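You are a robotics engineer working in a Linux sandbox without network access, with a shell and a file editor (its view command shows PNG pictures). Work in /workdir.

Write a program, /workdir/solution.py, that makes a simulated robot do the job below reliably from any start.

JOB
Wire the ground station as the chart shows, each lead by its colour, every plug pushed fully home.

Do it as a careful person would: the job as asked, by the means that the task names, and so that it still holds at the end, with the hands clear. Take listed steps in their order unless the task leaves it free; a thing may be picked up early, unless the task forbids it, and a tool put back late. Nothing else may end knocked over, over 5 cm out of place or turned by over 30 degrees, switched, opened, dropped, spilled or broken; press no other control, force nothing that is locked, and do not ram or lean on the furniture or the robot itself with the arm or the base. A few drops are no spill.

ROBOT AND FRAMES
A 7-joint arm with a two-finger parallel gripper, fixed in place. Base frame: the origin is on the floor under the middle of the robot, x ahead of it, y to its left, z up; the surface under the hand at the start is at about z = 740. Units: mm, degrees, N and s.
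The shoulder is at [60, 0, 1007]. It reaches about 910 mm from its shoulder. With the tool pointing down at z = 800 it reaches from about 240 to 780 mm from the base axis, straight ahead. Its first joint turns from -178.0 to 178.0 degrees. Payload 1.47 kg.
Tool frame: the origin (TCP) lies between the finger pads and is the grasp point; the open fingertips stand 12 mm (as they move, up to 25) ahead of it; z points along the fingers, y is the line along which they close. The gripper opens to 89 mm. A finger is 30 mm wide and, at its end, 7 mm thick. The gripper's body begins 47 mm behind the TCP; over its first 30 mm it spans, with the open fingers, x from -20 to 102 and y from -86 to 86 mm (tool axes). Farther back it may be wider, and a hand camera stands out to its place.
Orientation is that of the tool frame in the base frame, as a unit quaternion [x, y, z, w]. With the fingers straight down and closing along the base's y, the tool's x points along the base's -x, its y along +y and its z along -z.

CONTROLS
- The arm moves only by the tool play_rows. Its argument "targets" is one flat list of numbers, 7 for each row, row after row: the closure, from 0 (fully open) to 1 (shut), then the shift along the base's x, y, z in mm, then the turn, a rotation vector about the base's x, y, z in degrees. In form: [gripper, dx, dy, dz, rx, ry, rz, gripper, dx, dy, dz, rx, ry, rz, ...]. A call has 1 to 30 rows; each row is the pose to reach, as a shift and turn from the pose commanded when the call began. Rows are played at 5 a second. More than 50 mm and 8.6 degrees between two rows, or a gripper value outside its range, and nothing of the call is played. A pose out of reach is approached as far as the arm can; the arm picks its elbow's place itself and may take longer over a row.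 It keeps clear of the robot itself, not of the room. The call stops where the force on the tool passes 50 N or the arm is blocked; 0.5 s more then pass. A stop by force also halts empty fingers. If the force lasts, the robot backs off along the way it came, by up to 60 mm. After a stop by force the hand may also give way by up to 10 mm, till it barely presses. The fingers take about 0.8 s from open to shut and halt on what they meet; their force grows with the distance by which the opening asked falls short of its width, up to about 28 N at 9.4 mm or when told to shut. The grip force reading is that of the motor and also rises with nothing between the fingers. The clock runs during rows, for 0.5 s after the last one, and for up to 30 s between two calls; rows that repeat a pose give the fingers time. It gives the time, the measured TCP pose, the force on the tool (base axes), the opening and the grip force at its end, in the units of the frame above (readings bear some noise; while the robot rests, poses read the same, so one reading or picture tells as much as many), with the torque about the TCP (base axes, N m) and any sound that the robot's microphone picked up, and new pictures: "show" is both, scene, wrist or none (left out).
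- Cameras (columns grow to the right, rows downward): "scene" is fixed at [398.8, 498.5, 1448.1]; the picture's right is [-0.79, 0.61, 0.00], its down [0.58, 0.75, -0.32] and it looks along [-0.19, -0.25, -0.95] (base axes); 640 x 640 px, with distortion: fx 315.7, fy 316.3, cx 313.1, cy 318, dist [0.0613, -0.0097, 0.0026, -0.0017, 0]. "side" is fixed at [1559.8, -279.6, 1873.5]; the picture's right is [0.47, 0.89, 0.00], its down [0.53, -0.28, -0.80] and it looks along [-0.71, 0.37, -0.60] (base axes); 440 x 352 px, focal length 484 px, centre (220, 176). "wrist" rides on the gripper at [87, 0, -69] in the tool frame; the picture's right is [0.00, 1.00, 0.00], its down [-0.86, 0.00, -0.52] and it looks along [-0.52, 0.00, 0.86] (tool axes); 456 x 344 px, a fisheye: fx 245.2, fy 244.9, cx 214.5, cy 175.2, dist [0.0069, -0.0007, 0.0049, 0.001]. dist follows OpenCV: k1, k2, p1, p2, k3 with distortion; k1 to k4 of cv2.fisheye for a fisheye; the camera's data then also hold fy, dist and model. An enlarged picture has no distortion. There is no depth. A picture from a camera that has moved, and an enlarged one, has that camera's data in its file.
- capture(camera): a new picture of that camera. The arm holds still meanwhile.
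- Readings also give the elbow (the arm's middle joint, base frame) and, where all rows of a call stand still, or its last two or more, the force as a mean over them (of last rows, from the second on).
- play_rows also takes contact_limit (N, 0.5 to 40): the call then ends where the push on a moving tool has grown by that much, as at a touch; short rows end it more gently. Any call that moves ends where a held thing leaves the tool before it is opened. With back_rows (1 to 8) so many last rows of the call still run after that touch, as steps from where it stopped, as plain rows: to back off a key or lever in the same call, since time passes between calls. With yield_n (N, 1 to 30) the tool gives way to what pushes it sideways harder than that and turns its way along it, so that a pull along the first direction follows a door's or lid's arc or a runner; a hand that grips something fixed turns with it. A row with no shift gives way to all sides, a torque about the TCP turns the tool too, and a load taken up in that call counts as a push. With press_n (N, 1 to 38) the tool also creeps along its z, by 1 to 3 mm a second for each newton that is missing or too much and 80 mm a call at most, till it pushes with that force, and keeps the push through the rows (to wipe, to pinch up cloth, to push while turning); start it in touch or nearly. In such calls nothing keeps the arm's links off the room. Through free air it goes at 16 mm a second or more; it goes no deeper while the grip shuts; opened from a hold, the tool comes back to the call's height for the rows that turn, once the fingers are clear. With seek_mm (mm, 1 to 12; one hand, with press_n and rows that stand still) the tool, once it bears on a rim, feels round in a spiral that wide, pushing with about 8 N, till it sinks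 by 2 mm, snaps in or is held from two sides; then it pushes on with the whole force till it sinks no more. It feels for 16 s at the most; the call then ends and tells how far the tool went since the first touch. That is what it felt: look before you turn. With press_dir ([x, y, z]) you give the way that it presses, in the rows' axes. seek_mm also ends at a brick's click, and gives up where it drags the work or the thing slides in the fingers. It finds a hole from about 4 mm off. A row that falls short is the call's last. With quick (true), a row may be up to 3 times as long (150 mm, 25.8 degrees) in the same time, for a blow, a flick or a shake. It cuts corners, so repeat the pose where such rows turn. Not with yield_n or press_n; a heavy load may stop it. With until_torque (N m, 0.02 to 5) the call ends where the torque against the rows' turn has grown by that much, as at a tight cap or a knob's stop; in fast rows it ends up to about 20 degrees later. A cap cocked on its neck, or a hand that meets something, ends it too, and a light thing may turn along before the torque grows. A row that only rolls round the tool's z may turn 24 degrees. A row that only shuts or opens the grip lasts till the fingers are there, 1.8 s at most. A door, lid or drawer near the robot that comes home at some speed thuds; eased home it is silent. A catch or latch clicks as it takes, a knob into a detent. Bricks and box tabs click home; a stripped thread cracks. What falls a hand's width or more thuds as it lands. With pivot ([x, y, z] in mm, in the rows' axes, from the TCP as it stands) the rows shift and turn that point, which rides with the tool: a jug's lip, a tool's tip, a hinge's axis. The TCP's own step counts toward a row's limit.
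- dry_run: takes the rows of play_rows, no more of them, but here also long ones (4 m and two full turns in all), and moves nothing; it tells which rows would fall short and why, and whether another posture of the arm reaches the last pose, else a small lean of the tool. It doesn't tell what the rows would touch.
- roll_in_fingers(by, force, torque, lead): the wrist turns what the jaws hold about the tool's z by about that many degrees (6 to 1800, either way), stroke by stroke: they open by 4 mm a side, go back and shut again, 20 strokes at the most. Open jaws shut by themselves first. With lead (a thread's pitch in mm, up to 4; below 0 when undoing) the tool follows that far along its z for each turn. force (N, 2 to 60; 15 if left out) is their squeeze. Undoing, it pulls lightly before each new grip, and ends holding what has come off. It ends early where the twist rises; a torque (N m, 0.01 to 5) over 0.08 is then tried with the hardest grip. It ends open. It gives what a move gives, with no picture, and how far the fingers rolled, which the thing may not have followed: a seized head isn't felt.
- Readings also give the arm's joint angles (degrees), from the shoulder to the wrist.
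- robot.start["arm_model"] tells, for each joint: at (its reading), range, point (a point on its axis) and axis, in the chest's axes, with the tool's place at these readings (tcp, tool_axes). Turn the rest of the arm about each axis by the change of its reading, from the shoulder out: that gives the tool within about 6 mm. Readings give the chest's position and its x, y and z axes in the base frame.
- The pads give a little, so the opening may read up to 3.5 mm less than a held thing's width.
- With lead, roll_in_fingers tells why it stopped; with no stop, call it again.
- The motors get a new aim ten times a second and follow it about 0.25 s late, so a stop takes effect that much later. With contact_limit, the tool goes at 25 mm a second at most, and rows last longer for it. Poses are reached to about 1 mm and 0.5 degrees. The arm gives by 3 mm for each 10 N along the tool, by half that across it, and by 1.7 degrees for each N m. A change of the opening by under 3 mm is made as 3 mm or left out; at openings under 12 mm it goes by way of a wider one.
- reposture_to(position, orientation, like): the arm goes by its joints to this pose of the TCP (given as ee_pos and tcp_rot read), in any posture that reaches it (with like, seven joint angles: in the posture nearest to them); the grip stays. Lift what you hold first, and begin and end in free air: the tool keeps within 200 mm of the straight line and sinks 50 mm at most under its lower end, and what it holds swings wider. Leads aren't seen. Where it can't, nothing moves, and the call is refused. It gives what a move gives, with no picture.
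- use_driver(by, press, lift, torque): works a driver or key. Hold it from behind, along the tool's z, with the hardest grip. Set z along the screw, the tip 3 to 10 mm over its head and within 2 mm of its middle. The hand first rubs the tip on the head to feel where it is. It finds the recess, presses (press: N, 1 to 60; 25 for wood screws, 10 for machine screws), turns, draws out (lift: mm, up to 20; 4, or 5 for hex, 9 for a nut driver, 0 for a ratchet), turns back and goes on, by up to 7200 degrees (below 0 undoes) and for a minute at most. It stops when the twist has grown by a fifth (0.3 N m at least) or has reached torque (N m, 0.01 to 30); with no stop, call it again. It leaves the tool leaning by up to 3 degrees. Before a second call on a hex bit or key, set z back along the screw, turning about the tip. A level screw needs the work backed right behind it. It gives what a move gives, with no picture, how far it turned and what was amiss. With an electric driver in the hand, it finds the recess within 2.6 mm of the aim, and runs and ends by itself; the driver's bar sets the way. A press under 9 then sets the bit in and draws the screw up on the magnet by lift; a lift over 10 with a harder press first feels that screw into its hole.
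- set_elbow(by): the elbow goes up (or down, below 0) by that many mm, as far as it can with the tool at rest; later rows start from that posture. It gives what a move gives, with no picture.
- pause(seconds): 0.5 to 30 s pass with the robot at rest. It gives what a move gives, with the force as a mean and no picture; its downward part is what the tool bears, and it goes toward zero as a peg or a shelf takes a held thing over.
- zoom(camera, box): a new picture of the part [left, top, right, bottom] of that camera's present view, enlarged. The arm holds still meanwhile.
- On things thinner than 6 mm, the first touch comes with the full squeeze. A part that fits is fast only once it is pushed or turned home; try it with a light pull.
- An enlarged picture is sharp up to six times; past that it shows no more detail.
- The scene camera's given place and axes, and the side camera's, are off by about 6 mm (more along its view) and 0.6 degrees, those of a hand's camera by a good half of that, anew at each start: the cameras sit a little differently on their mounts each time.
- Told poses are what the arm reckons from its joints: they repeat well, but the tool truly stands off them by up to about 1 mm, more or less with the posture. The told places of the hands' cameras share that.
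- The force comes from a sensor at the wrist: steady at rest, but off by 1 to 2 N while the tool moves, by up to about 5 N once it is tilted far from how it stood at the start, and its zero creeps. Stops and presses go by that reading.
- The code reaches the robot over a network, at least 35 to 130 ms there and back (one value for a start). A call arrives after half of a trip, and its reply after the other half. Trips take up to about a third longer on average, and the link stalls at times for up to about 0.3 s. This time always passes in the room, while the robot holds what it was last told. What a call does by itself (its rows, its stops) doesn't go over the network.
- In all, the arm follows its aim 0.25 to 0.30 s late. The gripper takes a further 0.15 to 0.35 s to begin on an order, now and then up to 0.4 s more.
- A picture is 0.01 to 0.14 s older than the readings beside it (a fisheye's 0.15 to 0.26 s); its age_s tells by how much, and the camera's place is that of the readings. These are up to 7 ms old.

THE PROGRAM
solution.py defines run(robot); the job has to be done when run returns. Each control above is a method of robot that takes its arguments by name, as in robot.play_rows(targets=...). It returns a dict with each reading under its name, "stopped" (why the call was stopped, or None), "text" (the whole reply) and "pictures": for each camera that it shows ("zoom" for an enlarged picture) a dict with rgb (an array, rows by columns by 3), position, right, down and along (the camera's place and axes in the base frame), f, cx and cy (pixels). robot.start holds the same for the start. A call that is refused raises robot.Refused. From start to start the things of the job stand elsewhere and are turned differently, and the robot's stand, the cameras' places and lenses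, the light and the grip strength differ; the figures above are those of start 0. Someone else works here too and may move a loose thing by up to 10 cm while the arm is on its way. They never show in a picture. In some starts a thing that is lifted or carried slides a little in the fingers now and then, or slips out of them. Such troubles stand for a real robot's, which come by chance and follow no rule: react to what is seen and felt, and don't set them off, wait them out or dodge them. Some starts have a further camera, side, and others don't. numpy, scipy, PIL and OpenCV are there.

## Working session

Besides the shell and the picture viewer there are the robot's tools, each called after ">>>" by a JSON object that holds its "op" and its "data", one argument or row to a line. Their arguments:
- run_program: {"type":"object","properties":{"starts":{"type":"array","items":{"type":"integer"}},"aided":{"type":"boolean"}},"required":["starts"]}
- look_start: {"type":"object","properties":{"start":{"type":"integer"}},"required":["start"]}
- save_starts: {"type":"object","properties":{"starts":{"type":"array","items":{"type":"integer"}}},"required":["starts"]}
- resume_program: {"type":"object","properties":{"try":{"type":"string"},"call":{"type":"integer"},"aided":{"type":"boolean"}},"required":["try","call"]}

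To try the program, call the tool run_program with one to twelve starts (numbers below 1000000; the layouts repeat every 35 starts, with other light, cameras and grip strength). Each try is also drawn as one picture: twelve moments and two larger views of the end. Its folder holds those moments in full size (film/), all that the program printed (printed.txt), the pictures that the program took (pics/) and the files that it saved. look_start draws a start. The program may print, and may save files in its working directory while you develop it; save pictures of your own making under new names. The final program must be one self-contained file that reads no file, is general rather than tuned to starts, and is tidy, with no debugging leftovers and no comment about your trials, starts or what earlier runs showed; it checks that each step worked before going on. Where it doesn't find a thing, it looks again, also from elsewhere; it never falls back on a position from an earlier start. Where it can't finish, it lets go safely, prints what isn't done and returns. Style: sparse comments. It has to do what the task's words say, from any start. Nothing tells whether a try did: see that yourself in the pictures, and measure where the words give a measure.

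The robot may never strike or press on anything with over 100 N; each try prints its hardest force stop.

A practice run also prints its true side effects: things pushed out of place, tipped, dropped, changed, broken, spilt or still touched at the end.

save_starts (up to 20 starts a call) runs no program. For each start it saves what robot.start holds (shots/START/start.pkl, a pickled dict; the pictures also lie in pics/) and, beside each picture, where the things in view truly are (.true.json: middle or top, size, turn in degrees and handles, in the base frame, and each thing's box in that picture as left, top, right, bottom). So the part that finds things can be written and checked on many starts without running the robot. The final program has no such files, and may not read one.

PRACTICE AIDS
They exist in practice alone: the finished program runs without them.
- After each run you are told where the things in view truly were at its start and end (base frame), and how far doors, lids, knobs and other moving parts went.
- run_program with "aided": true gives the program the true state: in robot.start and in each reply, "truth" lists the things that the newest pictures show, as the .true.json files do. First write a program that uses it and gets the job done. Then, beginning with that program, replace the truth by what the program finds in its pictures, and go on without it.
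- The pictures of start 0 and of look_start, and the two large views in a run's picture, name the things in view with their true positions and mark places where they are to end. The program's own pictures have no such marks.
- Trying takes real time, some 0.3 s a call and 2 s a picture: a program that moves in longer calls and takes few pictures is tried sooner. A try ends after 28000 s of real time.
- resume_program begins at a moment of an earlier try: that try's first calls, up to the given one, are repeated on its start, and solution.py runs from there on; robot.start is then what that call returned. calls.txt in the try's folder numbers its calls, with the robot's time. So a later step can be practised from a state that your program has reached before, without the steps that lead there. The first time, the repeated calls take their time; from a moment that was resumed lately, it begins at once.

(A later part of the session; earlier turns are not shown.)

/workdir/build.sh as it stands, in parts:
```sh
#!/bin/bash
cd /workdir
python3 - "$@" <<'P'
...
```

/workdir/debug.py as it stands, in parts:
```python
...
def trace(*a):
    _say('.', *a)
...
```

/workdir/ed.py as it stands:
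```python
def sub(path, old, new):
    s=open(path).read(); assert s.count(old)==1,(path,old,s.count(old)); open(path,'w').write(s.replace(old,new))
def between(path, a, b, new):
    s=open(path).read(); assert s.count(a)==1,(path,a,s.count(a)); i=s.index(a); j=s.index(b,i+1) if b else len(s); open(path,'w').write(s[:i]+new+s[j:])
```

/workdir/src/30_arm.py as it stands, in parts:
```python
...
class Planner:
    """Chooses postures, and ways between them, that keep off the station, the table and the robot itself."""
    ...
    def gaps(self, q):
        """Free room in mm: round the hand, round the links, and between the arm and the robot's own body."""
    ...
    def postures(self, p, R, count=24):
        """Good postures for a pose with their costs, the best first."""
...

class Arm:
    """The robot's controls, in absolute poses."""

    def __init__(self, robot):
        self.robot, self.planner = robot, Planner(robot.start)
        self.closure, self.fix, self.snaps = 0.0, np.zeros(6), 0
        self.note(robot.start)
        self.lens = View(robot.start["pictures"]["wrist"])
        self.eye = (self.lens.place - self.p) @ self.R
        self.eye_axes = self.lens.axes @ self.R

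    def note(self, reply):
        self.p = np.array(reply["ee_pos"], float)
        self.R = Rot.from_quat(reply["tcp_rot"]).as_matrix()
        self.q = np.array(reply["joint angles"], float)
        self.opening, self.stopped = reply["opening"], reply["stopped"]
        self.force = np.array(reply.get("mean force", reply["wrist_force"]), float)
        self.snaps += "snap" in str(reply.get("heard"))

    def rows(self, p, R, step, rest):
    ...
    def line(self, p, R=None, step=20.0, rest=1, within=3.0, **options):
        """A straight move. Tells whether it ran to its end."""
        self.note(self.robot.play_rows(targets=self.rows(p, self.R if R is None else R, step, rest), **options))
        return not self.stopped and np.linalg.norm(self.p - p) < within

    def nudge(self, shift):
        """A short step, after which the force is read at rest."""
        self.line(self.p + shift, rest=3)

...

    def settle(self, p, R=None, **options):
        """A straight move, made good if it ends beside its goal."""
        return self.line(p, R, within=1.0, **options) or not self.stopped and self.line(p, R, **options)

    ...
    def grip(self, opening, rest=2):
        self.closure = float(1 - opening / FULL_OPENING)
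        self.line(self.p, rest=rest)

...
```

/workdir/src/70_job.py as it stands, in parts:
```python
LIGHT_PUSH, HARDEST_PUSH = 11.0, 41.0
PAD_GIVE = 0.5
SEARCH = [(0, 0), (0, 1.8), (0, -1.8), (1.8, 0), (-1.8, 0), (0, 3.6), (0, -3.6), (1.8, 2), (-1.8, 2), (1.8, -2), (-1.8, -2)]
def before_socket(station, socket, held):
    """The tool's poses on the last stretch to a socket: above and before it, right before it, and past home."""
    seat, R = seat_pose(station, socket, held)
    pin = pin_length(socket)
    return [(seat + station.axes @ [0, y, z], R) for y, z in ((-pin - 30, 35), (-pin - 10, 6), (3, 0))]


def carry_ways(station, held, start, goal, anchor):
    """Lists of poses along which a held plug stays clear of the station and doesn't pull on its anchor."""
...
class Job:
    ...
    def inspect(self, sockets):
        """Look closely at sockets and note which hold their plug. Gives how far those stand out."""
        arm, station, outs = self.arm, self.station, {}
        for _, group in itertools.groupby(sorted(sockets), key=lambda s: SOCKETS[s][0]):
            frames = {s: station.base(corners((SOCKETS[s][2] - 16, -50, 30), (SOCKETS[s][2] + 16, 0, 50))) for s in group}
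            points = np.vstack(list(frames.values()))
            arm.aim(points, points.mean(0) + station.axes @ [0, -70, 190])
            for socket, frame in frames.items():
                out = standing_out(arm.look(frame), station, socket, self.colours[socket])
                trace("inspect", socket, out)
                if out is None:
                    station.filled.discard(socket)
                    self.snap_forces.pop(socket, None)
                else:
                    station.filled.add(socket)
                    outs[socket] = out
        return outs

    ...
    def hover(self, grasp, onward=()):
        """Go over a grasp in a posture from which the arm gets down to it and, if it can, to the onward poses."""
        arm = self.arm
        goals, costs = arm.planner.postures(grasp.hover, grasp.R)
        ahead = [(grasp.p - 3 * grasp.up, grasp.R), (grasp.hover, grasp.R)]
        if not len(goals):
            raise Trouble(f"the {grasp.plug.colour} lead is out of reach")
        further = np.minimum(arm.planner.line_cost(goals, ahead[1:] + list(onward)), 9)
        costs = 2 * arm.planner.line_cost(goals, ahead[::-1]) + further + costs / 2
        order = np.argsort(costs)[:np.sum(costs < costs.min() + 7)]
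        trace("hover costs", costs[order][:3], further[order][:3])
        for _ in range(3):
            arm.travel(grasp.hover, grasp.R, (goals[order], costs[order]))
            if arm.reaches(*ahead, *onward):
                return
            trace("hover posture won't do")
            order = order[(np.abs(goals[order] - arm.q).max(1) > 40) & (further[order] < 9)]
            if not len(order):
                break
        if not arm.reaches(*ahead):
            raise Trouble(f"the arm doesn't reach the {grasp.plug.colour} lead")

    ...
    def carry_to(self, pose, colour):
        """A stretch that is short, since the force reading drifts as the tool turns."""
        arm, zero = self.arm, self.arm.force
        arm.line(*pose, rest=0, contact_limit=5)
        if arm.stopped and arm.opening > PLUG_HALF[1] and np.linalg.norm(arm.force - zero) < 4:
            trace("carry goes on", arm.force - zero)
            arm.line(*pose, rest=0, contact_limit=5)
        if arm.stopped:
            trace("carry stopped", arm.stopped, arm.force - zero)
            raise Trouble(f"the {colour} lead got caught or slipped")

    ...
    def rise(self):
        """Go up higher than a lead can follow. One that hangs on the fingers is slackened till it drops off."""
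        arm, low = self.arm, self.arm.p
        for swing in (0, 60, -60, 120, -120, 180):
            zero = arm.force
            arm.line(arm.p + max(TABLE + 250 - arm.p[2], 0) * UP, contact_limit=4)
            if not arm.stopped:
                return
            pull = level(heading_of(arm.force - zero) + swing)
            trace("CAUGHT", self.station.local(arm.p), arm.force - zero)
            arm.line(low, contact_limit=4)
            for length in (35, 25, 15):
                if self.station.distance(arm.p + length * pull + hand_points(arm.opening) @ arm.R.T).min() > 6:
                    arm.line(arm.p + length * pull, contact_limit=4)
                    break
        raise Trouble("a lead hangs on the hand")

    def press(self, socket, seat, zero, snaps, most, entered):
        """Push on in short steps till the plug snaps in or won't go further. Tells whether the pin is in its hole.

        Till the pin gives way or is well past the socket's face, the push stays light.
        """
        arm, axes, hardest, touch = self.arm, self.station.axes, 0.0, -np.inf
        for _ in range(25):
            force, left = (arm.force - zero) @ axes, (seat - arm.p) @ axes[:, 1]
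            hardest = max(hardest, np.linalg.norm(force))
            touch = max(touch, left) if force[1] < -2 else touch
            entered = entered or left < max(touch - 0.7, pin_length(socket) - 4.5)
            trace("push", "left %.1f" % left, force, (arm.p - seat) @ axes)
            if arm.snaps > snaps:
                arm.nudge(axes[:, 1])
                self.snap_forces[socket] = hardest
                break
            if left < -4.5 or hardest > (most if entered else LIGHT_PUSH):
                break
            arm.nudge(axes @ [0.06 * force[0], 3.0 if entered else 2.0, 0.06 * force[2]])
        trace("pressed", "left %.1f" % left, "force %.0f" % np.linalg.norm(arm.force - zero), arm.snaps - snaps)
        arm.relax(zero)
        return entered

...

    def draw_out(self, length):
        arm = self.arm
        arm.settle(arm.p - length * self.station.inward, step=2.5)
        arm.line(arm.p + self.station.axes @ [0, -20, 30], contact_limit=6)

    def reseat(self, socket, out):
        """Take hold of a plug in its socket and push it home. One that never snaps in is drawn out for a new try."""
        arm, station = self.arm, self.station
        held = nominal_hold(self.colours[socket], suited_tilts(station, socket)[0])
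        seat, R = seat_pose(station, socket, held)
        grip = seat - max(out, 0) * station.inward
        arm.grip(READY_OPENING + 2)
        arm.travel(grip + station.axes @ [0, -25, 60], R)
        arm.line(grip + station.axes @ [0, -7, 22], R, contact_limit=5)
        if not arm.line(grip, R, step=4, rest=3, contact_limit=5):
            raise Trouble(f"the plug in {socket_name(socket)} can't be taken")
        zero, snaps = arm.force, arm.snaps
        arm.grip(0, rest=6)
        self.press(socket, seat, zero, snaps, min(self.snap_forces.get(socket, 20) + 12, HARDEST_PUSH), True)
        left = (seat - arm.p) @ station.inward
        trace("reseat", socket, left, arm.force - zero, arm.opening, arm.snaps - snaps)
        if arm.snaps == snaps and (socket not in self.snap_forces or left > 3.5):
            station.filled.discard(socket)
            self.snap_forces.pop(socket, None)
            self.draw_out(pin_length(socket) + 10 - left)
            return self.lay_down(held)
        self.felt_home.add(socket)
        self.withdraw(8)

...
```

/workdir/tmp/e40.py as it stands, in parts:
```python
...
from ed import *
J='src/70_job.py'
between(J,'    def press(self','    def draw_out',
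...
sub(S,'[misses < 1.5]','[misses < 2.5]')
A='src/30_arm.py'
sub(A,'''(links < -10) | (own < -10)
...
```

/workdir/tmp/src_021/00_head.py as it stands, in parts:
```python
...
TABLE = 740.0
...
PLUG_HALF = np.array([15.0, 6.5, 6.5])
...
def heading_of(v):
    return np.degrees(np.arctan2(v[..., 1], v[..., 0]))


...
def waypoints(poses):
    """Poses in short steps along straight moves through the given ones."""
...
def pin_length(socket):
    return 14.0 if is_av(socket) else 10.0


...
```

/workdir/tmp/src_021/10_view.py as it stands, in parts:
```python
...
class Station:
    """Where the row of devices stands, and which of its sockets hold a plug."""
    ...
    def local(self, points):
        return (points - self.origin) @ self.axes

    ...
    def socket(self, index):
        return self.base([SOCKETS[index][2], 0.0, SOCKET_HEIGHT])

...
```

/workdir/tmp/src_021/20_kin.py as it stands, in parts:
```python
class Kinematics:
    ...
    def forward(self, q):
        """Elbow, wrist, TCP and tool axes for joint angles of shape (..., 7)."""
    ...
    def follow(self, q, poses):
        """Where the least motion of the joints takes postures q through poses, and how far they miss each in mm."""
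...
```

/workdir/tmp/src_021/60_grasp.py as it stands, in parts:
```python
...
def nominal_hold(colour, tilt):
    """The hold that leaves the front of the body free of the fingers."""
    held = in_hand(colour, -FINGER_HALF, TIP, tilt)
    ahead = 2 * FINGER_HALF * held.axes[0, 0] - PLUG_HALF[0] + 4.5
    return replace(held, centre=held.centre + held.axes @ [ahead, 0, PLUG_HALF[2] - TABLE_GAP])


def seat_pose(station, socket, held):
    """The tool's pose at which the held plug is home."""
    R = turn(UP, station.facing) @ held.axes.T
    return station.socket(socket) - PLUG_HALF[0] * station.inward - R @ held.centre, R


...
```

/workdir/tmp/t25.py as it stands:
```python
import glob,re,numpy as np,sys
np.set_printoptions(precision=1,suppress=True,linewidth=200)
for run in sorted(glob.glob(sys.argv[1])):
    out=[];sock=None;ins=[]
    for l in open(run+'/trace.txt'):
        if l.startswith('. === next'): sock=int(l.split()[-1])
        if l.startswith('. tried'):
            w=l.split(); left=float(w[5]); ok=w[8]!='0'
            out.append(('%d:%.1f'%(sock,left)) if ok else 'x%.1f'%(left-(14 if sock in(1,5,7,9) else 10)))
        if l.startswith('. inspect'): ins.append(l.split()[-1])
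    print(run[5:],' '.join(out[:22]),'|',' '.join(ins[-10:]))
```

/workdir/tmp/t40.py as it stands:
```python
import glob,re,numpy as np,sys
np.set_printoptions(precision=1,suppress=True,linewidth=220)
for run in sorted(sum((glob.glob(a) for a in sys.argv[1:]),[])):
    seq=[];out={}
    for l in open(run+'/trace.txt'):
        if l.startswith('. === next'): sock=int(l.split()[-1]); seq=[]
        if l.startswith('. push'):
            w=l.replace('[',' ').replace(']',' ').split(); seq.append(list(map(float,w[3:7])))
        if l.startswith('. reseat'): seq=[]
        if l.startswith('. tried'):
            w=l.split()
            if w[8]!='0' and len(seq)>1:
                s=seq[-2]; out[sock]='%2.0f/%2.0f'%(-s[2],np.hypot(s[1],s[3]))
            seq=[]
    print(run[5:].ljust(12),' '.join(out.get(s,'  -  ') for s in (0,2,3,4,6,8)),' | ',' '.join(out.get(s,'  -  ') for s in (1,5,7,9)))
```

```bash
cd /workdir && cat > tmp/e41.py <<'E'
import sys; sys.path.insert(0,'/workdir')
from ed import *
J='src/70_job.py'; A='src/30_arm.py'
sub(A,'''        self.closure, self.fix, self.snaps = 0.0, np.zeros(6), 0
        self.note(robot.start)
''','''        self.closure, self.fix, self.snapped = 0.0, np.zeros(6), False
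        self.note(robot.start)
        self.tare()
''')
sub(A,'''        self.snaps += "snap" in str(reply.get("heard"))
''','''        self.torque = np.array(reply["wrist_torque"], float)
        self.snapped |= "snap" in str(reply.get("heard"))

    def tare(self):
        """Loads and snaps count from now on."""
        self.idle_force, self.idle_torque, self.snapped = self.force, self.torque, False

    @property
    def load(self):
        return self.force - self.idle_force

    def twist(self, point):
        """The load's moment about a point, in N m."""
        return self.torque - self.idle_torque + np.cross(self.p - point, self.load) / 1000
''')
between(A,'    def nudge(self','    def settle(self','''    def nudge(self, shift, R=None):
        """A short step, after which the force is read at rest."""
        self.line(self.p + shift, R, rest=3)

    def relax(self):
        """Take the load off the tool, so that it stands where it is told to."""
        for _ in range(4):
            if np.linalg.norm(self.load) > 3:
                self.nudge(YIELD * self.load)

''')
sub(A,'class Arm:\n','YIELD, TURN_YIELD = 0.35, 8.0  # mm for each N, degrees for each N m\n\n\nclass Arm:\n')
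sub(J,'''        arm, zero = self.arm, self.arm.force
        arm.line(*pose, rest=0, contact_limit=5)
        if arm.stopped and arm.opening > PLUG_HALF[1] and np.linalg.norm(arm.force - zero) < 4:
            trace("carry goes on", arm.force - zero)
''','''        arm = self.arm
        arm.tare()
        arm.line(*pose, rest=0, contact_limit=5)
        if arm.stopped and arm.opening > PLUG_HALF[1] and np.linalg.norm(arm.load) < 4:
            trace("carry goes on", arm.load)
''')
sub(J,'trace("carry stopped", arm.stopped, arm.force - zero)','trace("carry stopped", arm.stopped, arm.load)')
sub(J,'''            zero = arm.force
            arm.line(arm.p + max(TABLE''','''            arm.tare()
            arm.line(arm.p + max(TABLE''')
sub(J,'heading_of(arm.force - zero) + swing','heading_of(arm.load) + swing')
sub(J,'self.station.local(arm.p), arm.force - zero)','self.station.local(arm.p), arm.load)')
between(J,'    def press(self','    def draw_out',
'''    def to_go(self, socket, held):
        """How far the held plug stands from home."""
        arm, station = self.arm, self.station
        return (station.socket(socket) - arm.p - arm.R @ held.centre) @ station.inward - PLUG_HALF[0]

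    def press(self, socket, held, most, entered):
        """Push on in short steps till the plug snaps in or won't go further. Tells whether the pin is in its hole.

        The push stays light till the pin gives way or is well past the socket's face.
        The hand yields sideways, and turns with a pin that has entered, so that it doesn't jam.
        """
        arm, inward, mouth = self.arm, self.station.inward, self.station.socket(socket)
        across, hardest, touch = np.eye(3) - np.outer(inward, inward), 0.0, -np.inf
        for _ in range(25):
            left, hardest = self.to_go(socket, held), max(hardest, np.linalg.norm(arm.load))
            touch = max(touch, left) if arm.load @ inward < -2 else touch
            entered = entered or left < max(touch - 0.7, pin_length(socket) - 4.5)
            trace("push", "left %.1f" % left, arm.load @ self.station.axes, (100 * arm.twist(mouth) @ self.station.axes).round(), (arm.p + arm.R @ held.centre - mouth) @ self.station.axes, Rot.from_matrix(arm.R @ seat_pose(self.station, socket, held)[1].T).as_rotvec(degrees=True) @ self.station.axes)
            if arm.snapped:
                arm.nudge(inward)
                self.snap_forces[socket] = hardest
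                break
            if left < -4.5 or hardest > (most if entered else LIGHT_PUSH):
                break
            spin = Rot.from_rotvec(entered * TURN_YIELD * across @ arm.twist(mouth), degrees=True).as_matrix()
            swing = (spin - np.eye(3)) @ (arm.p - mouth)
            arm.nudge((3 if entered else 2) * inward + YIELD * across @ arm.load + swing, spin @ arm.R)
        arm.relax()
        return entered or arm.snapped

    def push_home(self, socket, held):
        """Feel for the socket's hole and push the held plug in. Tells whether it snapped home."""
        arm, station = self.arm, self.station
        seat, R = seat_pose(station, socket, held)
        pin, droop = pin_length(socket), 1.5 * held.axes[2, 0] ** 2
        arm.tare()
        arm.line(*before_socket(station, socket, held)[1], step=10, rest=0, contact_limit=6)
        for right, up in SEARCH:
            start = seat + station.axes @ [right, -pin - 4.5, up + droop]
            if not arm.settle(start, R, step=5, rest=3):
                trace("NOT AT START", arm.p - start)
                break
            arm.tare()
            arm.line(start + 9.5 * station.inward, R, step=1.5, rest=0, contact_limit=4)
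            entered = self.press(socket, held, HARDEST_PUSH, False)
            trace("tried", right, up, "left %.1f" % self.to_go(socket, held), "force 0", int(arm.snapped), (arm.p - seat) @ station.axes)
            if entered or arm.opening < PLUG_HALF[1]:
                break
        left = self.to_go(socket, held)
        if not arm.snapped:
            self.draw_out(pin + 10 - left)
            return False
        # Where a plug snapped home tells how deep the sockets truly lie.
        station.origin -= np.clip(left - PAD_GIVE, -1.5, 2.5) / (1 + len(self.snap_forces)) * station.inward
        trace("origin", station.origin)
        return True

''')
between(J,'        zero, snaps = arm.force, arm.snaps\n        arm.grip(0','            station.filled.discard(socket)\n            self.snap_forces.pop(socket, None)\n            self.draw_out',
'''        arm.tare()
        arm.grip(0, rest=6)
        self.press(socket, held, min(self.snap_forces.get(socket, 20) + 12, HARDEST_PUSH), True)
        left = self.to_go(socket, held)
        trace("reseat", socket, left, arm.load, arm.opening, arm.snapped)
        if not arm.snapped and (socket not in self.snap_forces or left > 3.5):
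''')
E
python3 tmp/e41.py && grep -n "zero\b\|snaps\b" src/*.py | grep -v '"""'; ./build.sh debug.py
```

```text
src/30_arm.py:129:        chosen.append(np.flatnonzero(free)[cost[free].argmin()])
src/50_plugs.py:44:        rows, columns = np.nonzero((a > 0.5) != (b > 0.5))
src/62_tug.py:32:    lengths, _ = spread_from_first(np.flatnonzero(before >= 0), before[before >= 0], np.ones(own.size))
1866 solution.py
```

```bash
cd /workdir && cat lib.py | head -40; cat > tmp/t41.py <<'E'
import sys; sys.path.insert(0,'/workdir')
import pickle, numpy as np, glob
src=''.join(open(f).read()+'\n' for f in sorted(glob.glob('src/*.py')))
def trace(*a): pass
exec(src)
np.set_printoptions(precision=1,suppress=True,linewidth=200)
s=pickle.load(open('shots/15/start.pkl','rb'))
pl=Planner(s); st=pl.station=Station(160,490,90); st.filled={1,2,4,5,6,7,8,9}
q=np.array([77,8,24,139,43,36,-115.])
_,_,p,R=pl.kin.forward(q); print(st.local(p))
held=nominal_hold('red',28); last=before_socket(st,0,held)
for way in itertools.islice(carry_ways(st,held,(p,R),last[0],None),3):
    trail,m=pl.kin.follow(q[None],waypoints([(p,R)]+way+last[1:]))
    g=np.array(pl.gaps(trail))[:,:,0]
    print(m.max(), g.min(1), trail[-1]); print(g[2]); print(m[:,0])
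print(pl.postures(*last[1]))
E
python3 tmp/t41.py; awk '/=== next red 0/{c++} c==2' runs/022_start50/trace.txt | head -32 | cut -c1-150
```

```text
import glob,pickle,numpy as np,cv2
def load():
    g={}
    exec(''.join(open(f).read()+'\n\n' for f in sorted(glob.glob('/workdir/src/*.py'))),g)
    return g
[-246.7  -81.8   75.3]
1.9634129527734947 [  1.5 115.2 -33.1] [[-44.8 -12.5 146.1 150.6  -3.9  -8.3  17.5]]
[ 19.5  19.4  19.7  18.4  12.6   6.8   1.   -4.6 -10.2 -15.6 -20.8 -25.5 -29.6 -32.5 -33.1 -30.9 -29.3 -32.7 -30.7 -28.2 -23.7 -20.4 -17.2 -12.7 -10.9]
[0.  0.  0.  0.  0.  0.  0.  0.  0.  0.  0.  0.1 0.1 0.3 0.6 1.1 1.1 0.4 0.2 0.4 1.6 2.  0.9 0.3 0.2]
1.779369928748074 [  1.5 115.2 -52.8] [[-45.3 -12.4 148.3 150.6   4.4  -8.3  10.7]]
[ 19.5  18.6  14.6  10.9   5.3  -0.1  -5.3 -10.2 -14.9 -19.3 -23.4 -27.1 -30.2 -38.1 -44.6 -48.7 -50.8 -52.8 -42.8 -38.4 -33.2 -28.4 -24.2 -19.4 -14.3]
[0.  0.  0.  0.  0.  0.  0.  0.  0.  0.  0.  0.1 0.1 0.2 0.4 0.6 0.6 0.3 0.4 0.8 1.3 1.8 1.1 0.4 0.2]
1.8758912501850895 [  1.5 115.2 -41.3] [[-45.  -12.4 147.  150.6  -0.3  -8.3  14.6]]
[ 19.5  19.4  19.5  18.1  16.9  15.7  10.3   5.   -0.2  -5.2 -10.  -14.5 -18.8 -22.6 -25.9 -28.7 -31.  -33.3 -36.5 -41.3 -40.6 -39.2 -36.7 -33.  -28.  -24.  -20.2 -15.6 -12.4]
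[0.  0.  0.  0.  0.  0.  0.  0.  0.  0.  0.  0.  0.  0.1 0.1 0.1 0.2 0.2 0.2 0.1 0.1 0.1 0.3 0.5 1.4 1.9 1.  0.4 0.2]
(array([[  84.1,    7.6,    6.8,  144.4,  -85.7,    1.2,   86. ],
       [ 106.2,    7.7,  -15.6,  144.7,  -82.9,   -1.5,   84.5],
       [ 124. ,    8.7,  -33.6,  145.5,  -78.7,   -4. ,   81.5],
       [  21.6,   22.3,   71.8,  144.4,  -94.3,   19.6,   86. ],
       [ 136.4,    9.8,  -45.8,  146.9,  -71.4,   -6.1,   75.5],
       [  13.4,   39.6,   82.1,  145.1,  -99.3,   35.9,   83. ],
       [ 145.2,   10.5,  -53.5,  149.6,  -57.8,   -7.6,   63.5],
       [ 150.9,   10.3,  -55.8,  152.8,  -37. ,   -8.3,   45.5],
       [  11.2,   53.7,   86. ,  145.8, -103.2,   48.8,   80. ],
       [ 152.3,   10. ,  -54.7,  154.1,  -24.4,   -8.4,   35. ],
       [  42.2,   59.6,   84. ,  137.8,   76.6,  -64.7,  -82. ],
       [  45.5,   42.5,   77.2,  138.9,   82.1,  -49.2,  -77.5],
       [-158.4,  -22.3, -108.2,  144.4,  -94.3,   19.6,   86. ],
       [-137.8,  -59.6,  -96. ,  137.8,   76.6,  -64.7,  -82. ],
       [-166.6,  -39.6,  -97.9,  145.1,  -99.3,   35.9,   83. ],
       [  10.2,   66.1,   88.4,  146.6, -106.8,   59.9,   77. ],
       [-134.5,  -42.5, -102.8,  138.9,   82.1,  -49.2,  -77.5]]), array([0.3, 0.3, 0.7, 1.3, 1.4, 2.1, 2.3, 3.2, 3.5, 4.1, 4.8, 4.8, 5.1, 5.8, 6.1, 6.1, 7. ]))
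. === next red 0
   #516 805s rp [-200.5 -112.6  156.1] [138 -16 -37 144   0  44 -63] dq 4   
   #518 pic
. close [-1.   0.6  0. ] ((37, 0, -12, 0, 0), 0.8, 'clutter', 0.0, 'bite', 77)
. hover costs [5.5 6.4 9.4] [1.4 1.8 9. ]
   #519 809s rp [ 43.5 -87.7 192.1] [ 70 -20 -10 162 -46  -5  25] dq 9   
   #520 811s rp [-256.4 -102.4   94.6] [ 60  12  25 146 -95 -26  40] dq 1   
   #523 pic
. refine [0.2 0.3 0. ] 0.2
   #524 813s rows [-256.4 -102.7   78.3] [-0.1, 0.8, 0.7] 24.9 [ 60  15  25 149 -85 -25  29]  
   #525 815s rows [-256.6 -102.8   47.5] [0.0, 0.7, 0.5] 24.9 [ 65  20  21 153 -64 -27   6]  
   #526 818s rows [-256.4 -103.4   29.3] [0.4, 0.7, 1.5] 24.9 [ 69  24  18 154 -56 -29  -2] stopped in row 11: touch 
. touch 0.4
   #527 819s rows [-255.3 -102.8   30.4] [0.0, 0.6, 0.5] 24.9 [ 68  24  19 153 -58 -28   0]  
   #528 822s rows [-256.  -102.9   30.4] [-0.28, 0.95, 1.49] 12.8 [ 67  24  19 153 -59 -29   0]  
. opening 12.8
   #529 824s rows [-256.1 -102.3   74.9] [0.3, 0.5, 0.5] 12.8 [ 57  17  27 149 -84 -25  27]  
   #530 pic
. hold [-0.1 -0.   0.5] [ 0. -0. -0.  0.] raw [-0.1 -0.1 -0.1 -0. ]
   dry would fall short: row 4, 5 (row 4: the arm would meet the robot's body; short by 34.0 mm and 0.0 degrees; another posture of the arm reaches th
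   dry would fall short: row 4, 5 (row 4: the arm would meet the robot's body; short by 35.0 mm and 0.0 degrees; another posture of the arm reaches th
   #534 828s rows [-255.2 -102.9  144.3] [0.2, 0.7, 0.2] 12.8 [  61    6   25  139 -115  -32   67]  
   #535 830s rows [-236.5  -94.8  144.4] [0.3, 0.8, 0.3] 12.8 [  60    0   25  145 -105  -26   68]  
   #536 833s rows [-180.   -70.9  143.7] [0.2, 0.8, 0.2] 13.2 [  24  -19   64  146 -107  -16  115]  
   #537 835s rows [-180.8  -71.1   99.3] [0.0, 0.8, 0.3] 12.8 [  48   -1   46  145 -124    2  127]  
   #538 pic
. hold [-0.1 -0.   0.5] [ 0. -0. -0.  0.] raw [-0.1 -0.1 -0.1 -0. ]
   #539 837s rows [-179.9  -51.6   69.9] [0.3, 0.4, 0.2] 12.8 [  48   10   46  142 -127   10  126]  
   #540 839s rows [-179.8  -46.    64.4] [0.09, 0.96, 0.33] 12.8 [  48   13   46  141 -129   12  128]  
   #541 841s rows [-179.6  -37.6   64.4] [-0.3, 0.9, 0.4] 12.8 [  50   14   45  140 -126   12  123] stopped in row 7: touch 
. push left 6.5 [-0.4 -0.1  0.1] [ 0.4 -6.5  0.4]
   #542 842s rows [-179.7  -37.4   64.5] [0.96, -2.76, 2.07] 12.8 [  50   14   44  140 -125   12  122]  
```

>>> {"op": "run_program", "data": {
  "starts": [66,6,16,11,69,22]
}}

```text
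start 66: the program ran to its end; ended at 949 s after 626 calls; force stops 0; side effects: none; picture: runs/029_start66/film.png
truly, at the start (base frame, mm): red lead middle [293.0, -265.0, 743.0]; red plug middle [266.0, -24.0, 746.0], turned 6.0 degrees; red plug middle [316.0, -507.0, 746.0], turned -174.0 degrees; yellow lead middle [259.0, -480.0, 743.0]; yellow plug middle [281.0, -236.0, 747.0], turned -10.0 degrees; yellow plug middle [249.0, -725.0, 746.0], turned 177.0 degrees; blue lead middle [276.0, -369.0, 743.0]; blue plug middle [257.0, -127.0, 746.0], turned 4.0 degrees; blue plug middle [294.0, -611.0, 746.0], turned -176.0 degrees; orange lead middle [411.0, -508.0, 743.0]; orange plug middle [408.0, -265.0, 746.0], turned 0.0 degrees; orange plug middle [415.0, -751.0, 746.0], turned -179.0 degrees; purple lead middle [397.0, -321.0, 743.0]; purple plug middle [405.0, -76.0, 746.0], turned -2.0 degrees; purple plug middle [391.0, -566.0, 746.0], turned 178.0 degrees
truly, at the end (base frame, mm): red lead middle [353.0, -284.0, 760.0]; red plug middle [425.0, -130.0, 780.0], turned -90.0 degrees; red plug middle [425.0, -311.0, 780.0], turned -89.0 degrees; yellow lead middle [318.0, -290.0, 760.0]; yellow plug middle [427.0, -180.0, 780.0], turned -90.0 degrees; yellow plug middle [427.0, -434.0, 780.0], turned -89.0 degrees; blue lead middle [327.0, -334.0, 765.0]; blue plug middle [425.0, -262.0, 780.0], turned -90.0 degrees; blue plug middle [425.0, -482.0, 780.0], turned -90.0 degrees; orange lead middle [314.0, -480.0, 756.0]; orange plug middle [425.0, -358.0, 780.0], turned -90.0 degrees; orange plug middle [424.0, -612.0, 780.0], turned -90.0 degrees; purple lead middle [364.0, -511.0, 775.0]; purple plug middle [427.0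, -529.0, 780.0], turned -92.0 degrees; purple plug middle [427.0, -661.0, 780.0], turned -92.0 degrees
All leads are plugged in as the chart shows.

start 6: the program ran to its end; ended at 880 s after 582 calls; force stops 0; side effects: none; picture: runs/029_start6/film.png
truly, at the start (base frame, mm): red lead middle [206.0, 332.0, 743.0]; red plug middle [-37.0, 331.0, 746.0], turned 90.0 degrees; red plug middle [449.0, 332.0, 746.0], turned -90.0 degrees; yellow lead middle [431.0, 438.0, 743.0]; yellow plug middle [195.0, 501.0, 747.0], turned 76.0 degrees; yellow plug middle [670.0, 387.0, 746.0], turned -104.0 degrees; blue lead middle [252.0, 423.0, 743.0]; blue plug middle [10.0, 434.0, 746.0], turned 87.0 degrees; blue plug middle [495.0, 412.0, 746.0], turned -93.0 degrees; orange lead middle [346.0, 469.0, 744.0]; orange plug middle [107.0, 437.0, 749.0], turned 104.0 degrees; orange plug middle [585.0, 449.0, 746.0], turned -104.0 degrees; purple lead middle [198.0, 487.0, 743.0]; purple plug middle [-46.0, 484.0, 746.0], turned 92.0 degrees; purple plug middle [443.0, 491.0, 746.0], turned -94.0 degrees
truly, at the end (base frame, mm): red lead middle [118.0, 403.0, 759.0]; red plug middle [30.0, 525.0, 780.0], turned 0.0 degrees; red plug middle [210.0, 524.0, 781.0], turned 0.0 degrees; yellow lead middle [187.0, 426.0, 755.0]; yellow plug middle [80.0, 527.0, 780.0], turned 0.0 degrees; yellow plug middle [334.0, 527.0, 780.0], turned 0.0 degrees; blue lead middle [273.0, 407.0, 757.0]; blue plug middle [162.0, 525.0, 780.0], turned 0.0 degrees; blue plug middle [382.0, 525.0, 779.0], turned 0.0 degrees; orange lead middle [399.0, 418.0, 756.0]; orange plug middle [258.0, 524.0, 780.0], turned 1.0 degrees; orange plug middle [512.0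, 525.0, 780.0], turned 0.0 degrees; purple lead middle [442.0, 430.0, 757.0]; purple plug middle [430.0, 526.0, 780.0], turned 0.0 degrees; purple plug middle [562.0, 527.0, 780.0], turned 0.0 degrees
All leads are plugged in as the chart shows.

start 16: the program ran to its end; ended at 1045 s after 688 calls; force stops 0; side effects: none; picture: runs/029_start16/film.png
truly, at the start (base frame, mm): red lead middle [182.0, 390.0, 743.0]; red plug middle [-57.0, 352.0, 746.0], turned 93.0 degrees; red plug middle [422.0, 430.0, 746.0], turned -81.0 degrees; yellow lead middle [327.0, 329.0, 743.0]; yellow plug middle [83.0, 308.0, 746.0], turned 97.0 degrees; yellow plug middle [572.0, 340.0, 746.0], turned -88.0 degrees; blue lead middle [145.0, 333.0, 743.0]; blue plug middle [-97.0, 308.0, 746.0], turned 96.0 degrees; blue plug middle [386.0, 357.0, 746.0], turned -84.0 degrees; orange lead middle [273.0, 372.0, 743.0]; orange plug middle [31.0, 379.0, 747.0], turned 83.0 degrees; orange plug middle [516.0, 371.0, 746.0], turned -90.0 degrees; purple lead middle [351.0, 458.0, 743.0]; purple plug middle [106.0, 457.0, 746.0], turned 90.0 degrees; purple plug middle [596.0, 458.0, 746.0], turned -90.0 degrees
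truly, at the end (base frame, mm): red lead middle [137.0, 359.0, 757.0]; red plug middle [30.0, 474.0, 780.0], turned 0.0 degrees; red plug middle [210.0, 474.0, 780.0], turned 0.0 degrees; yellow lead middle [237.0, 381.0, 764.0]; yellow plug middle [80.0, 477.0, 780.0], turned 0.0 degrees; yellow plug middle [334.0, 477.0, 780.0], turned 0.0 degrees; blue lead middle [260.0, 358.0, 758.0]; blue plug middle [162.0, 475.0, 780.0], turned 1.0 degrees; blue plug middle [382.0, 474.0, 780.0], turned -1.0 degrees; orange lead middle [407.0, 370.0, 762.0]; orange plug middle [258.0, 475.0, 780.0], turned 1.0 degrees; orange plug middle [512.0, 474.0, 780.0], turned 1.0 degrees; purple lead middle [511.0, 356.0, 756.0]; purple plug middle [430.0, 477.0, 780.0], turned 0.0 degrees; purple plug middle [562.0, 477.0, 780.0], turned 0.0 degrees
All leads are plugged in as the chart shows.

start 11: the program ran to its end; ended at 1033 s after 651 calls; force stops 0; side effects: none; picture: runs/029_start11/film.png
truly, at the start (base frame, mm): red lead middle [83.0, 383.0, 743.0]; red plug middle [-160.0, 387.0, 746.0], turned 89.0 degrees; red plug middle [326.0, 379.0, 746.0], turned -91.0 degrees; yellow lead middle [238.0, 425.0, 743.0]; yellow plug middle [-6.0, 406.0, 746.0], turned 94.0 degrees; yellow plug middle [482.0, 444.0, 746.0], turned -86.0 degrees; blue lead middle [96.0, 449.0, 743.0]; blue plug middle [-147.0, 453.0, 746.0], turned 89.0 degrees; blue plug middle [338.0, 445.0, 746.0], turned -91.0 degrees; orange lead middle [229.0, 474.0, 743.0]; orange plug middle [-13.0, 472.0, 746.0], turned 91.0 degrees; orange plug middle [472.0, 476.0, 746.0], turned -90.0 degrees; purple lead middle [174.0, 550.0, 743.0]; purple plug middle [-71.0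, 544.0, 746.0], turned 92.0 degrees; purple plug middle [419.0, 557.0, 746.0], turned -88.0 degrees
truly, at the end (base frame, mm): red lead middle [52.0, 466.0, 757.0]; red plug middle [-70.0, 575.0, 780.0], turned 0.0 degrees; red plug middle [110.0, 575.0, 780.0], turned 1.0 degrees; yellow lead middle [129.0, 472.0, 756.0]; yellow plug middle [-20.0, 577.0, 780.0], turned 1.0 degrees; yellow plug middle [234.0, 577.0, 780.0], turned 0.0 degrees; blue lead middle [178.0, 458.0, 756.0]; blue plug middle [62.0, 574.0, 780.0], turned 2.0 degrees; blue plug middle [282.0, 575.0, 780.0], turned 0.0 degrees; orange lead middle [295.0, 463.0, 758.0]; orange plug middle [157.0, 573.0, 781.0], turned -1.0 degrees; orange plug middle [412.0, 575.0, 780.0], turned 0.0 degrees; purple lead middle [347.0, 480.0, 759.0]; purple plug middle [330.0, 577.0, 780.0], turned -1.0 degrees; purple plug middle [462.0, 577.0, 780.0], turned 0.0 degrees
All leads are plugged in as the chart shows.

start 69: the program ran to its end; ended at 1025 s after 694 calls; force stops 0; side effects: none; picture: runs/029_start69/film.png
truly, at the start (base frame, mm): red lead middle [167.0, 378.0, 743.0]; red plug middle [-75.0, 388.0, 746.0], turned 88.0 degrees; red plug middle [410.0, 369.0, 746.0], turned -92.0 degrees; yellow lead middle [473.0, 539.0, 743.0]; yellow plug middle [229.0, 549.0, 746.0], turned 88.0 degrees; yellow plug middle [717.0, 530.0, 746.0], turned -88.0 degrees; blue lead middle [350.0, 507.0, 744.0]; blue plug middle [118.0, 442.0, 746.0], turned 94.0 degrees; blue plug middle [581.0, 581.0, 746.0], turned -78.0 degrees; orange lead middle [377.0, 455.0, 744.0]; orange plug middle [144.0, 505.0, 746.0], turned 72.0 degrees; orange plug middle [614.0, 474.0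, 746.0], turned -79.0 degrees; purple lead middle [174.0, 571.0, 743.0]; purple plug middle [-70.0, 597.0, 746.0], turned 82.0 degrees; purple plug middle [418.0, 569.0, 746.0], turned -84.0 degrees
truly, at the end (base frame, mm): red lead middle [120.0, 453.0, 759.0]; red plug middle [30.0, 574.0, 780.0], turned 0.0 degrees; red plug middle [210.0, 575.0, 780.0], turned 1.0 degrees; yellow lead middle [245.0, 485.0, 764.0]; yellow plug middle [80.0, 577.0, 780.0], turned 0.0 degrees; yellow plug middle [334.0, 577.0, 780.0], turned 0.0 degrees; blue lead middle [268.0, 462.0, 754.0]; blue plug middle [162.0, 575.0, 780.0], turned 0.0 degrees; blue plug middle [382.0, 575.0, 780.0], turned 1.0 degrees; orange lead middle [394.0, 469.0, 758.0]; orange plug middle [259.0, 575.0, 780.0], turned 2.0 degrees; orange plug middle [512.0, 575.0, 780.0], turned 0.0 degrees; purple lead middle [423.0, 498.0, 765.0]; purple plug middle [429.0, 577.0, 780.0], turned -1.0 degrees; purple plug middle [562.0, 577.0, 780.0], turned 0.0 degrees
All leads are plugged in as the chart shows.

start 22: the program ran to its end; ended at 812 s after 538 calls; force stops 0; side effects: none; picture: runs/029_start22/film.png
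truly, at the start (base frame, mm): red lead middle [153.0, 468.0, 744.0]; red plug middle [-81.0, 410.0, 746.0], turned 100.0 degrees; red plug middle [389.0, 499.0, 746.0], turned -100.0 degrees; yellow lead middle [400.0, 378.0, 743.0]; yellow plug middle [156.0, 358.0, 746.0], turned 95.0 degrees; yellow plug middle [644.0, 399.0, 746.0], turned -85.0 degrees; blue lead middle [184.0, 453.0, 745.0]; blue plug middle [-55.0, 491.0, 746.0], turned 89.0 degrees; blue plug middle [421.0, 403.0, 746.0], turned -99.0 degrees; orange lead middle [303.0, 446.0, 743.0]; orange plug middle [68.0, 501.0, 746.0], turned 80.0 degrees; orange plug middle [542.0, 411.0, 746.0], turned -90.0 degrees; purple lead middle [249.0, 449.0, 748.0]; purple plug middle [17.0, 414.0, 746.0], turned 77.0 degrees; purple plug middle [481.0, 467.0, 748.0], turned -109.0 degrees
truly, at the end (base frame, mm): red lead middle [155.0, 416.0, 757.0]; red plug middle [30.0, 525.0, 780.0], turned 0.0 degrees; red plug middle [210.0, 524.0, 780.0], turned 2.0 degrees; yellow lead middle [210.0, 413.0, 760.0]; yellow plug middle [80.0, 527.0, 780.0], turned 0.0 degrees; yellow plug middle [334.0, 527.0, 780.0], turned 0.0 degrees; blue lead middle [245.0, 416.0, 758.0]; blue plug middle [162.0, 525.0, 780.0], turned 0.0 degrees; blue plug middle [382.0, 524.0, 780.0], turned 0.0 degrees; orange lead middle [366.0, 421.0, 756.0]; orange plug middle [258.0, 525.0, 780.0], turned 0.0 degrees; orange plug middle [512.0, 525.0, 780.0], turned -1.0 degrees; purple lead middle [442.0, 431.0, 758.0]; purple plug middle [430.0, 527.0, 780.0], turned 0.0 degrees; purple plug middle [562.0, 527.0, 780.0], turned 0.0 degrees
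All leads are plugged in as the chart shows.
```

```bash
cd /workdir && python3 rs.py runs/029_* | cut -c1-200; python3 tmp/t25.py 'runs/029*' | cut -c1-200; python3 tmp/t40.py 'runs/029*'; awk '/=== next orange 4/{c++} c==1' runs/029_start11/trace.txt | awk '/survey/{exit} {print}' | tail -42 | cut -c1-170
```

```text
== runs/029_start11 14
#183 purple 9 (37,14,12,0,0) c6.2/0.0 notug t-0.84 o13.3 laid[,309,-155,6]
#511 orange 4 (0,0,0,-17,0) c8.0/0.86 tug(2,([-55,-122]),([138,-17]),([37,-134.])) t3.66 o1.4 TUG
#541 orange 4 (10,0,0,0,4) c2.6/0.31 t0.18 o13.7 !fingers didn't shut on what 
#565 orange 4 (19,0,-12,0,4) c4.5/0.46 tug(3,([156,-202]),([215,45]),([189,-178])) t-0.14 o3.2 TUG
#595 orange 4 (37,0,0,0,0) c1.8/0.21 t0.01 o13.3 IN real 1222 s, cpu 56 s, sim 1033 s
== runs/029_start16 16
#335 purple 9 (0,26,0,0,0) c6.8/0.0 notug t-0.18 o0.0 !fingers didn't shut on what 
#357 purple 9 (10,26,12,0,0) c8.4/0.0 notug t-0.52 o0.0 !fingers didn't shut on what 
#379 purple 9 (47,26,12,0,0) c11.4/0.0 notug t-0.99 o14.3 !plug didn't come up
#456 purple 7 (10,-20,0,0,0) c6.5/0.0 tug(4,([209,-116]),([194,-47]),([147,-90])) t0.46 o3.1 TUG! CAUGHT [ 306.2 -138.4   91.8] [-0.
#489 purple 7 (0,0,0,-17,0) c8.7/1.02 tug(2,([133,-87]),([168,-62]),([221,-120])) !cable can't be taken there
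#506 purple 7 (0,0,0,-17,0) c8.8/1.05 tug(3,([214,-128]),([178,-24]),([219,-115])) t0.56 o3.1 TUG! CAUGHT [ 306.7 -136.9   87.2] [-1.
#631 blue 2 (10,0,0,0,0) c0.3/0.0 t0.38 o12.9 IN real 1228 s, cpu 67 s, sim 1045 s
== runs/029_start22 10
#480 blue 2 (10,0,0,0,0) c0.0/0.0 t0.68 o12.8 IN real 1089 s, cpu 41 s, sim 812 s
== runs/029_start6 12
#86 yellow 5 (10,0,180,22,4) c9.2/0.32 tug(9,([131,-114.]),([-199,-93]),([79,-149])) !cable can't be taken there
#103 yellow 5 (10,0,180,22,4) c9.2/0.33 tug(9,([21,-116.]),([-140.,0.]),([150.,-114])) t0.26 o3.1 TUG
#524 red 3 (10,0,0,0,0) c0.1/0.01 t0.18 o13.2 IN real 1063 s, cpu 53 s, sim 880 s
== runs/029_start66 13
#131 purple 9 (0,8,0,0,0) c3.1/0.0 t1.23 o13.7 laid[253,-95,6]
#311 orange 4 (0,20,180,0,0) c6.6/0.0 notug t-0.18 o14.8 laid[-45,-95,6]
#436 orange 8 (28,14,0,12,0) c5.4/0.0 tug(3,([228.,-84]),([-97,-100]),([265,-86])) t0.36 o3.1 TUG!
#568 red 3 (10,0,0,0,4) c2.3/0.23 t-0.22 o13.2 IN real 1183 s, cpu 51 s, sim 949 s
== runs/029_start69 14
#238 orange 4 (10,0,0,0,4) c3.1/0.45 t0.18 o13.3 !orange lead got caught or sl
#318 purple 9 (10,20,0,0,0) c6.3/0.0 notug t-0.25 o14.3 laid[,206,-125,6]
#348 purple 9 (47,0,0,0,0) c0.2/0.0 t-1.02 o12.7 x IN missing p
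#411 purple 7 (19,-8,-12,0,0) c1.2/0.0 t0.29 o14.0 IN missing p
#465 red 3 (10,0,0,0,0) c0.0/0.0 t-0.12 o12.7 IN missing p
#571 blue 6 !blue plug is no longer there
#594 blue 6 nograsp tug(5,([265.,-66]),([-108,-50]),([243,-76.])) t-0.64 o3.1 TUG CAUGHT [ 158.3 -118.3  112.1] [ 1.
#637 blue 6 (10,0,0,0,0) c0.1/0.0 t0.28 o12.7 IN real 1365 s, cpu 66 s, sim 1025 s
029_start11 1:0.6 5:0.2 0:0.5 9:-0.3 7:0.9 3:1.1 6:0.5 2:0.9 8:-0.1 4:1.4 | -0.0 -0.1 0.2 -0.0 0.8 -0.3 -0.5 -0.2 -0.5 -0.7
029_start16 0:0.2 3:0.1 8:-0.1 4:0.2 5:-1.1 1:0.7 9:0.3 7:1.0 6:2.3 2:1.0 | 0.4 0.2 -0.2 0.1 -0.1 0.1 0.5 -0.1 0.3 -0.3
029_start22 9:0.5 7:1.5 0:-0.1 3:0.7 8:0.5 4:0.4 5:0.8 1:0.3 6:2.4 2:0.5 | -0.1 -0.1 -0.1 0.5 0.1 -0.2 0.6 0.4 0.3 0.5
029_start6 1:-1.4 8:1.0 4:1.7 9:0.8 7:2.0 5:0.7 6:0.6 2:0.1 0:-0.6 3:0.9 | -0.4 -0.5 -0.1 0.3 0.8 -0.0 0.3 1.3 0.2 0.2
029_start66 1:0.9 5:0.3 9:-0.1 7:1.5 6:1.0 4:0.7 2:0.9 8:0.3 0:0.9 3:0.6 | 0.3 0.2 -0.0 0.1 0.2 -0.2 -0.0 0.1 -0.4 -0.4
029_start69 0:-0.9 1:-0.2 5:1.3 8:2.3 4:1.2 x2.4 9:2.4 7:2.1 3:0.2 2:0.3 6:0.9 | -0.5 -0.2 -1.5 -1.3 -1.0 -1.3 -1.2 -0.8 -0.1 0.1
029_start11  14/ 3 11/ 2 16/ 3 16/ 4 14/ 2 10/ 1  |  14/ 3 19/ 4 15/ 2 20/ 4
029_start16  23/ 3 10/ 1 17/ 3 10/ 1 10/ 2 21/ 4  |  20/ 4 13/ 2  9/ 1 20/ 4
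029_start22  20/ 4 20/ 4 12/ 3 20/ 3 20/ 4  8/ 1  |  14/ 3 11/ 2 21/ 4 22/ 4
029_start6   17/ 3 14/ 3 18/ 4 18/ 4 14/ 4 10/ 2  |  20/ 2 19/ 5 13/ 4 20/ 4
029_start66  10/ 3  8/ 2 13/ 3 18/ 2 19/ 4 26/ 4  |   9/ 1 15/ 2  9/ 2 25/ 3
029_start69  31/ 4 10/ 2 13/ 3 13/ 2 12/ 1 17/ 3  |  11/ 3 18/ 4 17/ 3 16/ 2
. === next orange 4
   #512 803s rp [ -28.2 -117.2  156.8] [ 100    6  -18  122   15   54 -106] dq 2   
   #514 pic
. close [0.4 0.6 0. ] ((0, 0, 0, -17, 0), 8.0, 'clutter', 0.86, 'bite', 66)
. tug plan (2.8, array([ -55.8, -122.4]), array([138.9, -17.2]), array([  37.1, -134. ]))
   #515 808s rp [  23.2 -121.1  159.9] [  98    6  -19  121    9   54 -107] dq 4   
   #517 pic
. tug spot (array([ -55.8, -122.4,    6.5]), 0.76)
. hover costs [0.  0.  0.1] [0. 0. 0.]
   #518 812s rp [ -55.7 -122.3   90.5] [104  11 -14 128   4  41 -85] dq 0   
   #521 814s rows [ -55.6 -122.8   74.4] [-0.1, 0.6, -0.1] 13.0 [100  13  -9 128   3  39 -85]  
   #522 816s rows [ -55.7 -122.    44.2] [-0.1, 0.5, 0.0] 13.0 [ 99  17  -8 129   5  34 -86]  
   #523 819s rows [ -55.9 -120.8   28.6] [-0.3, 1.8, 1.9] 13.3 [ 98  19  -7 129   4  32 -85] stopped in row 11: touch 
. touch 3.66
   #524 820s rows [ -55.7 -121.6   29. ] [-0.2, 2.0, 1.9] 13.3 [ 98  19  -7 129   5  32 -86]  
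   #525 823s rows [ -55.8 -120.9   30.1] [-0.44, 3.14, 1.76] 1.4 [ 98  19  -7 129   5  32 -86]  
. opening 1.4
   #526 824s rows [ -55.6 -122.    42.5] [-0.1, 0.4, -0.4] 1.4 [ 98  17  -7 129   4  34 -86]  
   #527 831s rows [  82.8 -139.6   42.8] [-1.2, 0.9, 0.0] 1.1 [  86   18  -12  128    7   34 -105]  
. tug ended None 1.1
   #528 832s rows [  82.4 -138.2   31.6] [-0.9, 0.7, 2.2] 1.1 [  85   20  -11  128    7   33 -105] stopped in row 5: touch 
   #529 834s rows [  82.3 -138.4   32.1] [-0.54, -0.09, 1.52] 22.0 [  85   19  -11  128    7   33 -105]  
   #530 836s rows [  82.7 -138.7   55.7] [-0.1, 0.3, -0.3] 22.3 [  85   16  -12  128    6   36 -104]  
   #531 844s rows [  83.2 -139.2  249.8] [-0.2, 0.4, -0.2] 22.3 [  83   -1  -10  114    0   67 -100]  
   #532 846s rp [ 290.8 -185.5  270.4] [ 66   2 -21 111  13  57 -50] dq 3   
   #534 pic
   #535 pic
   #536 pic
   #537 851s rp [-150.1 -185.8  270.5] [141 -27 -31 136 -23  55  33] dq 6   
   #539 pic
   #540 pic
   #541 pic
```

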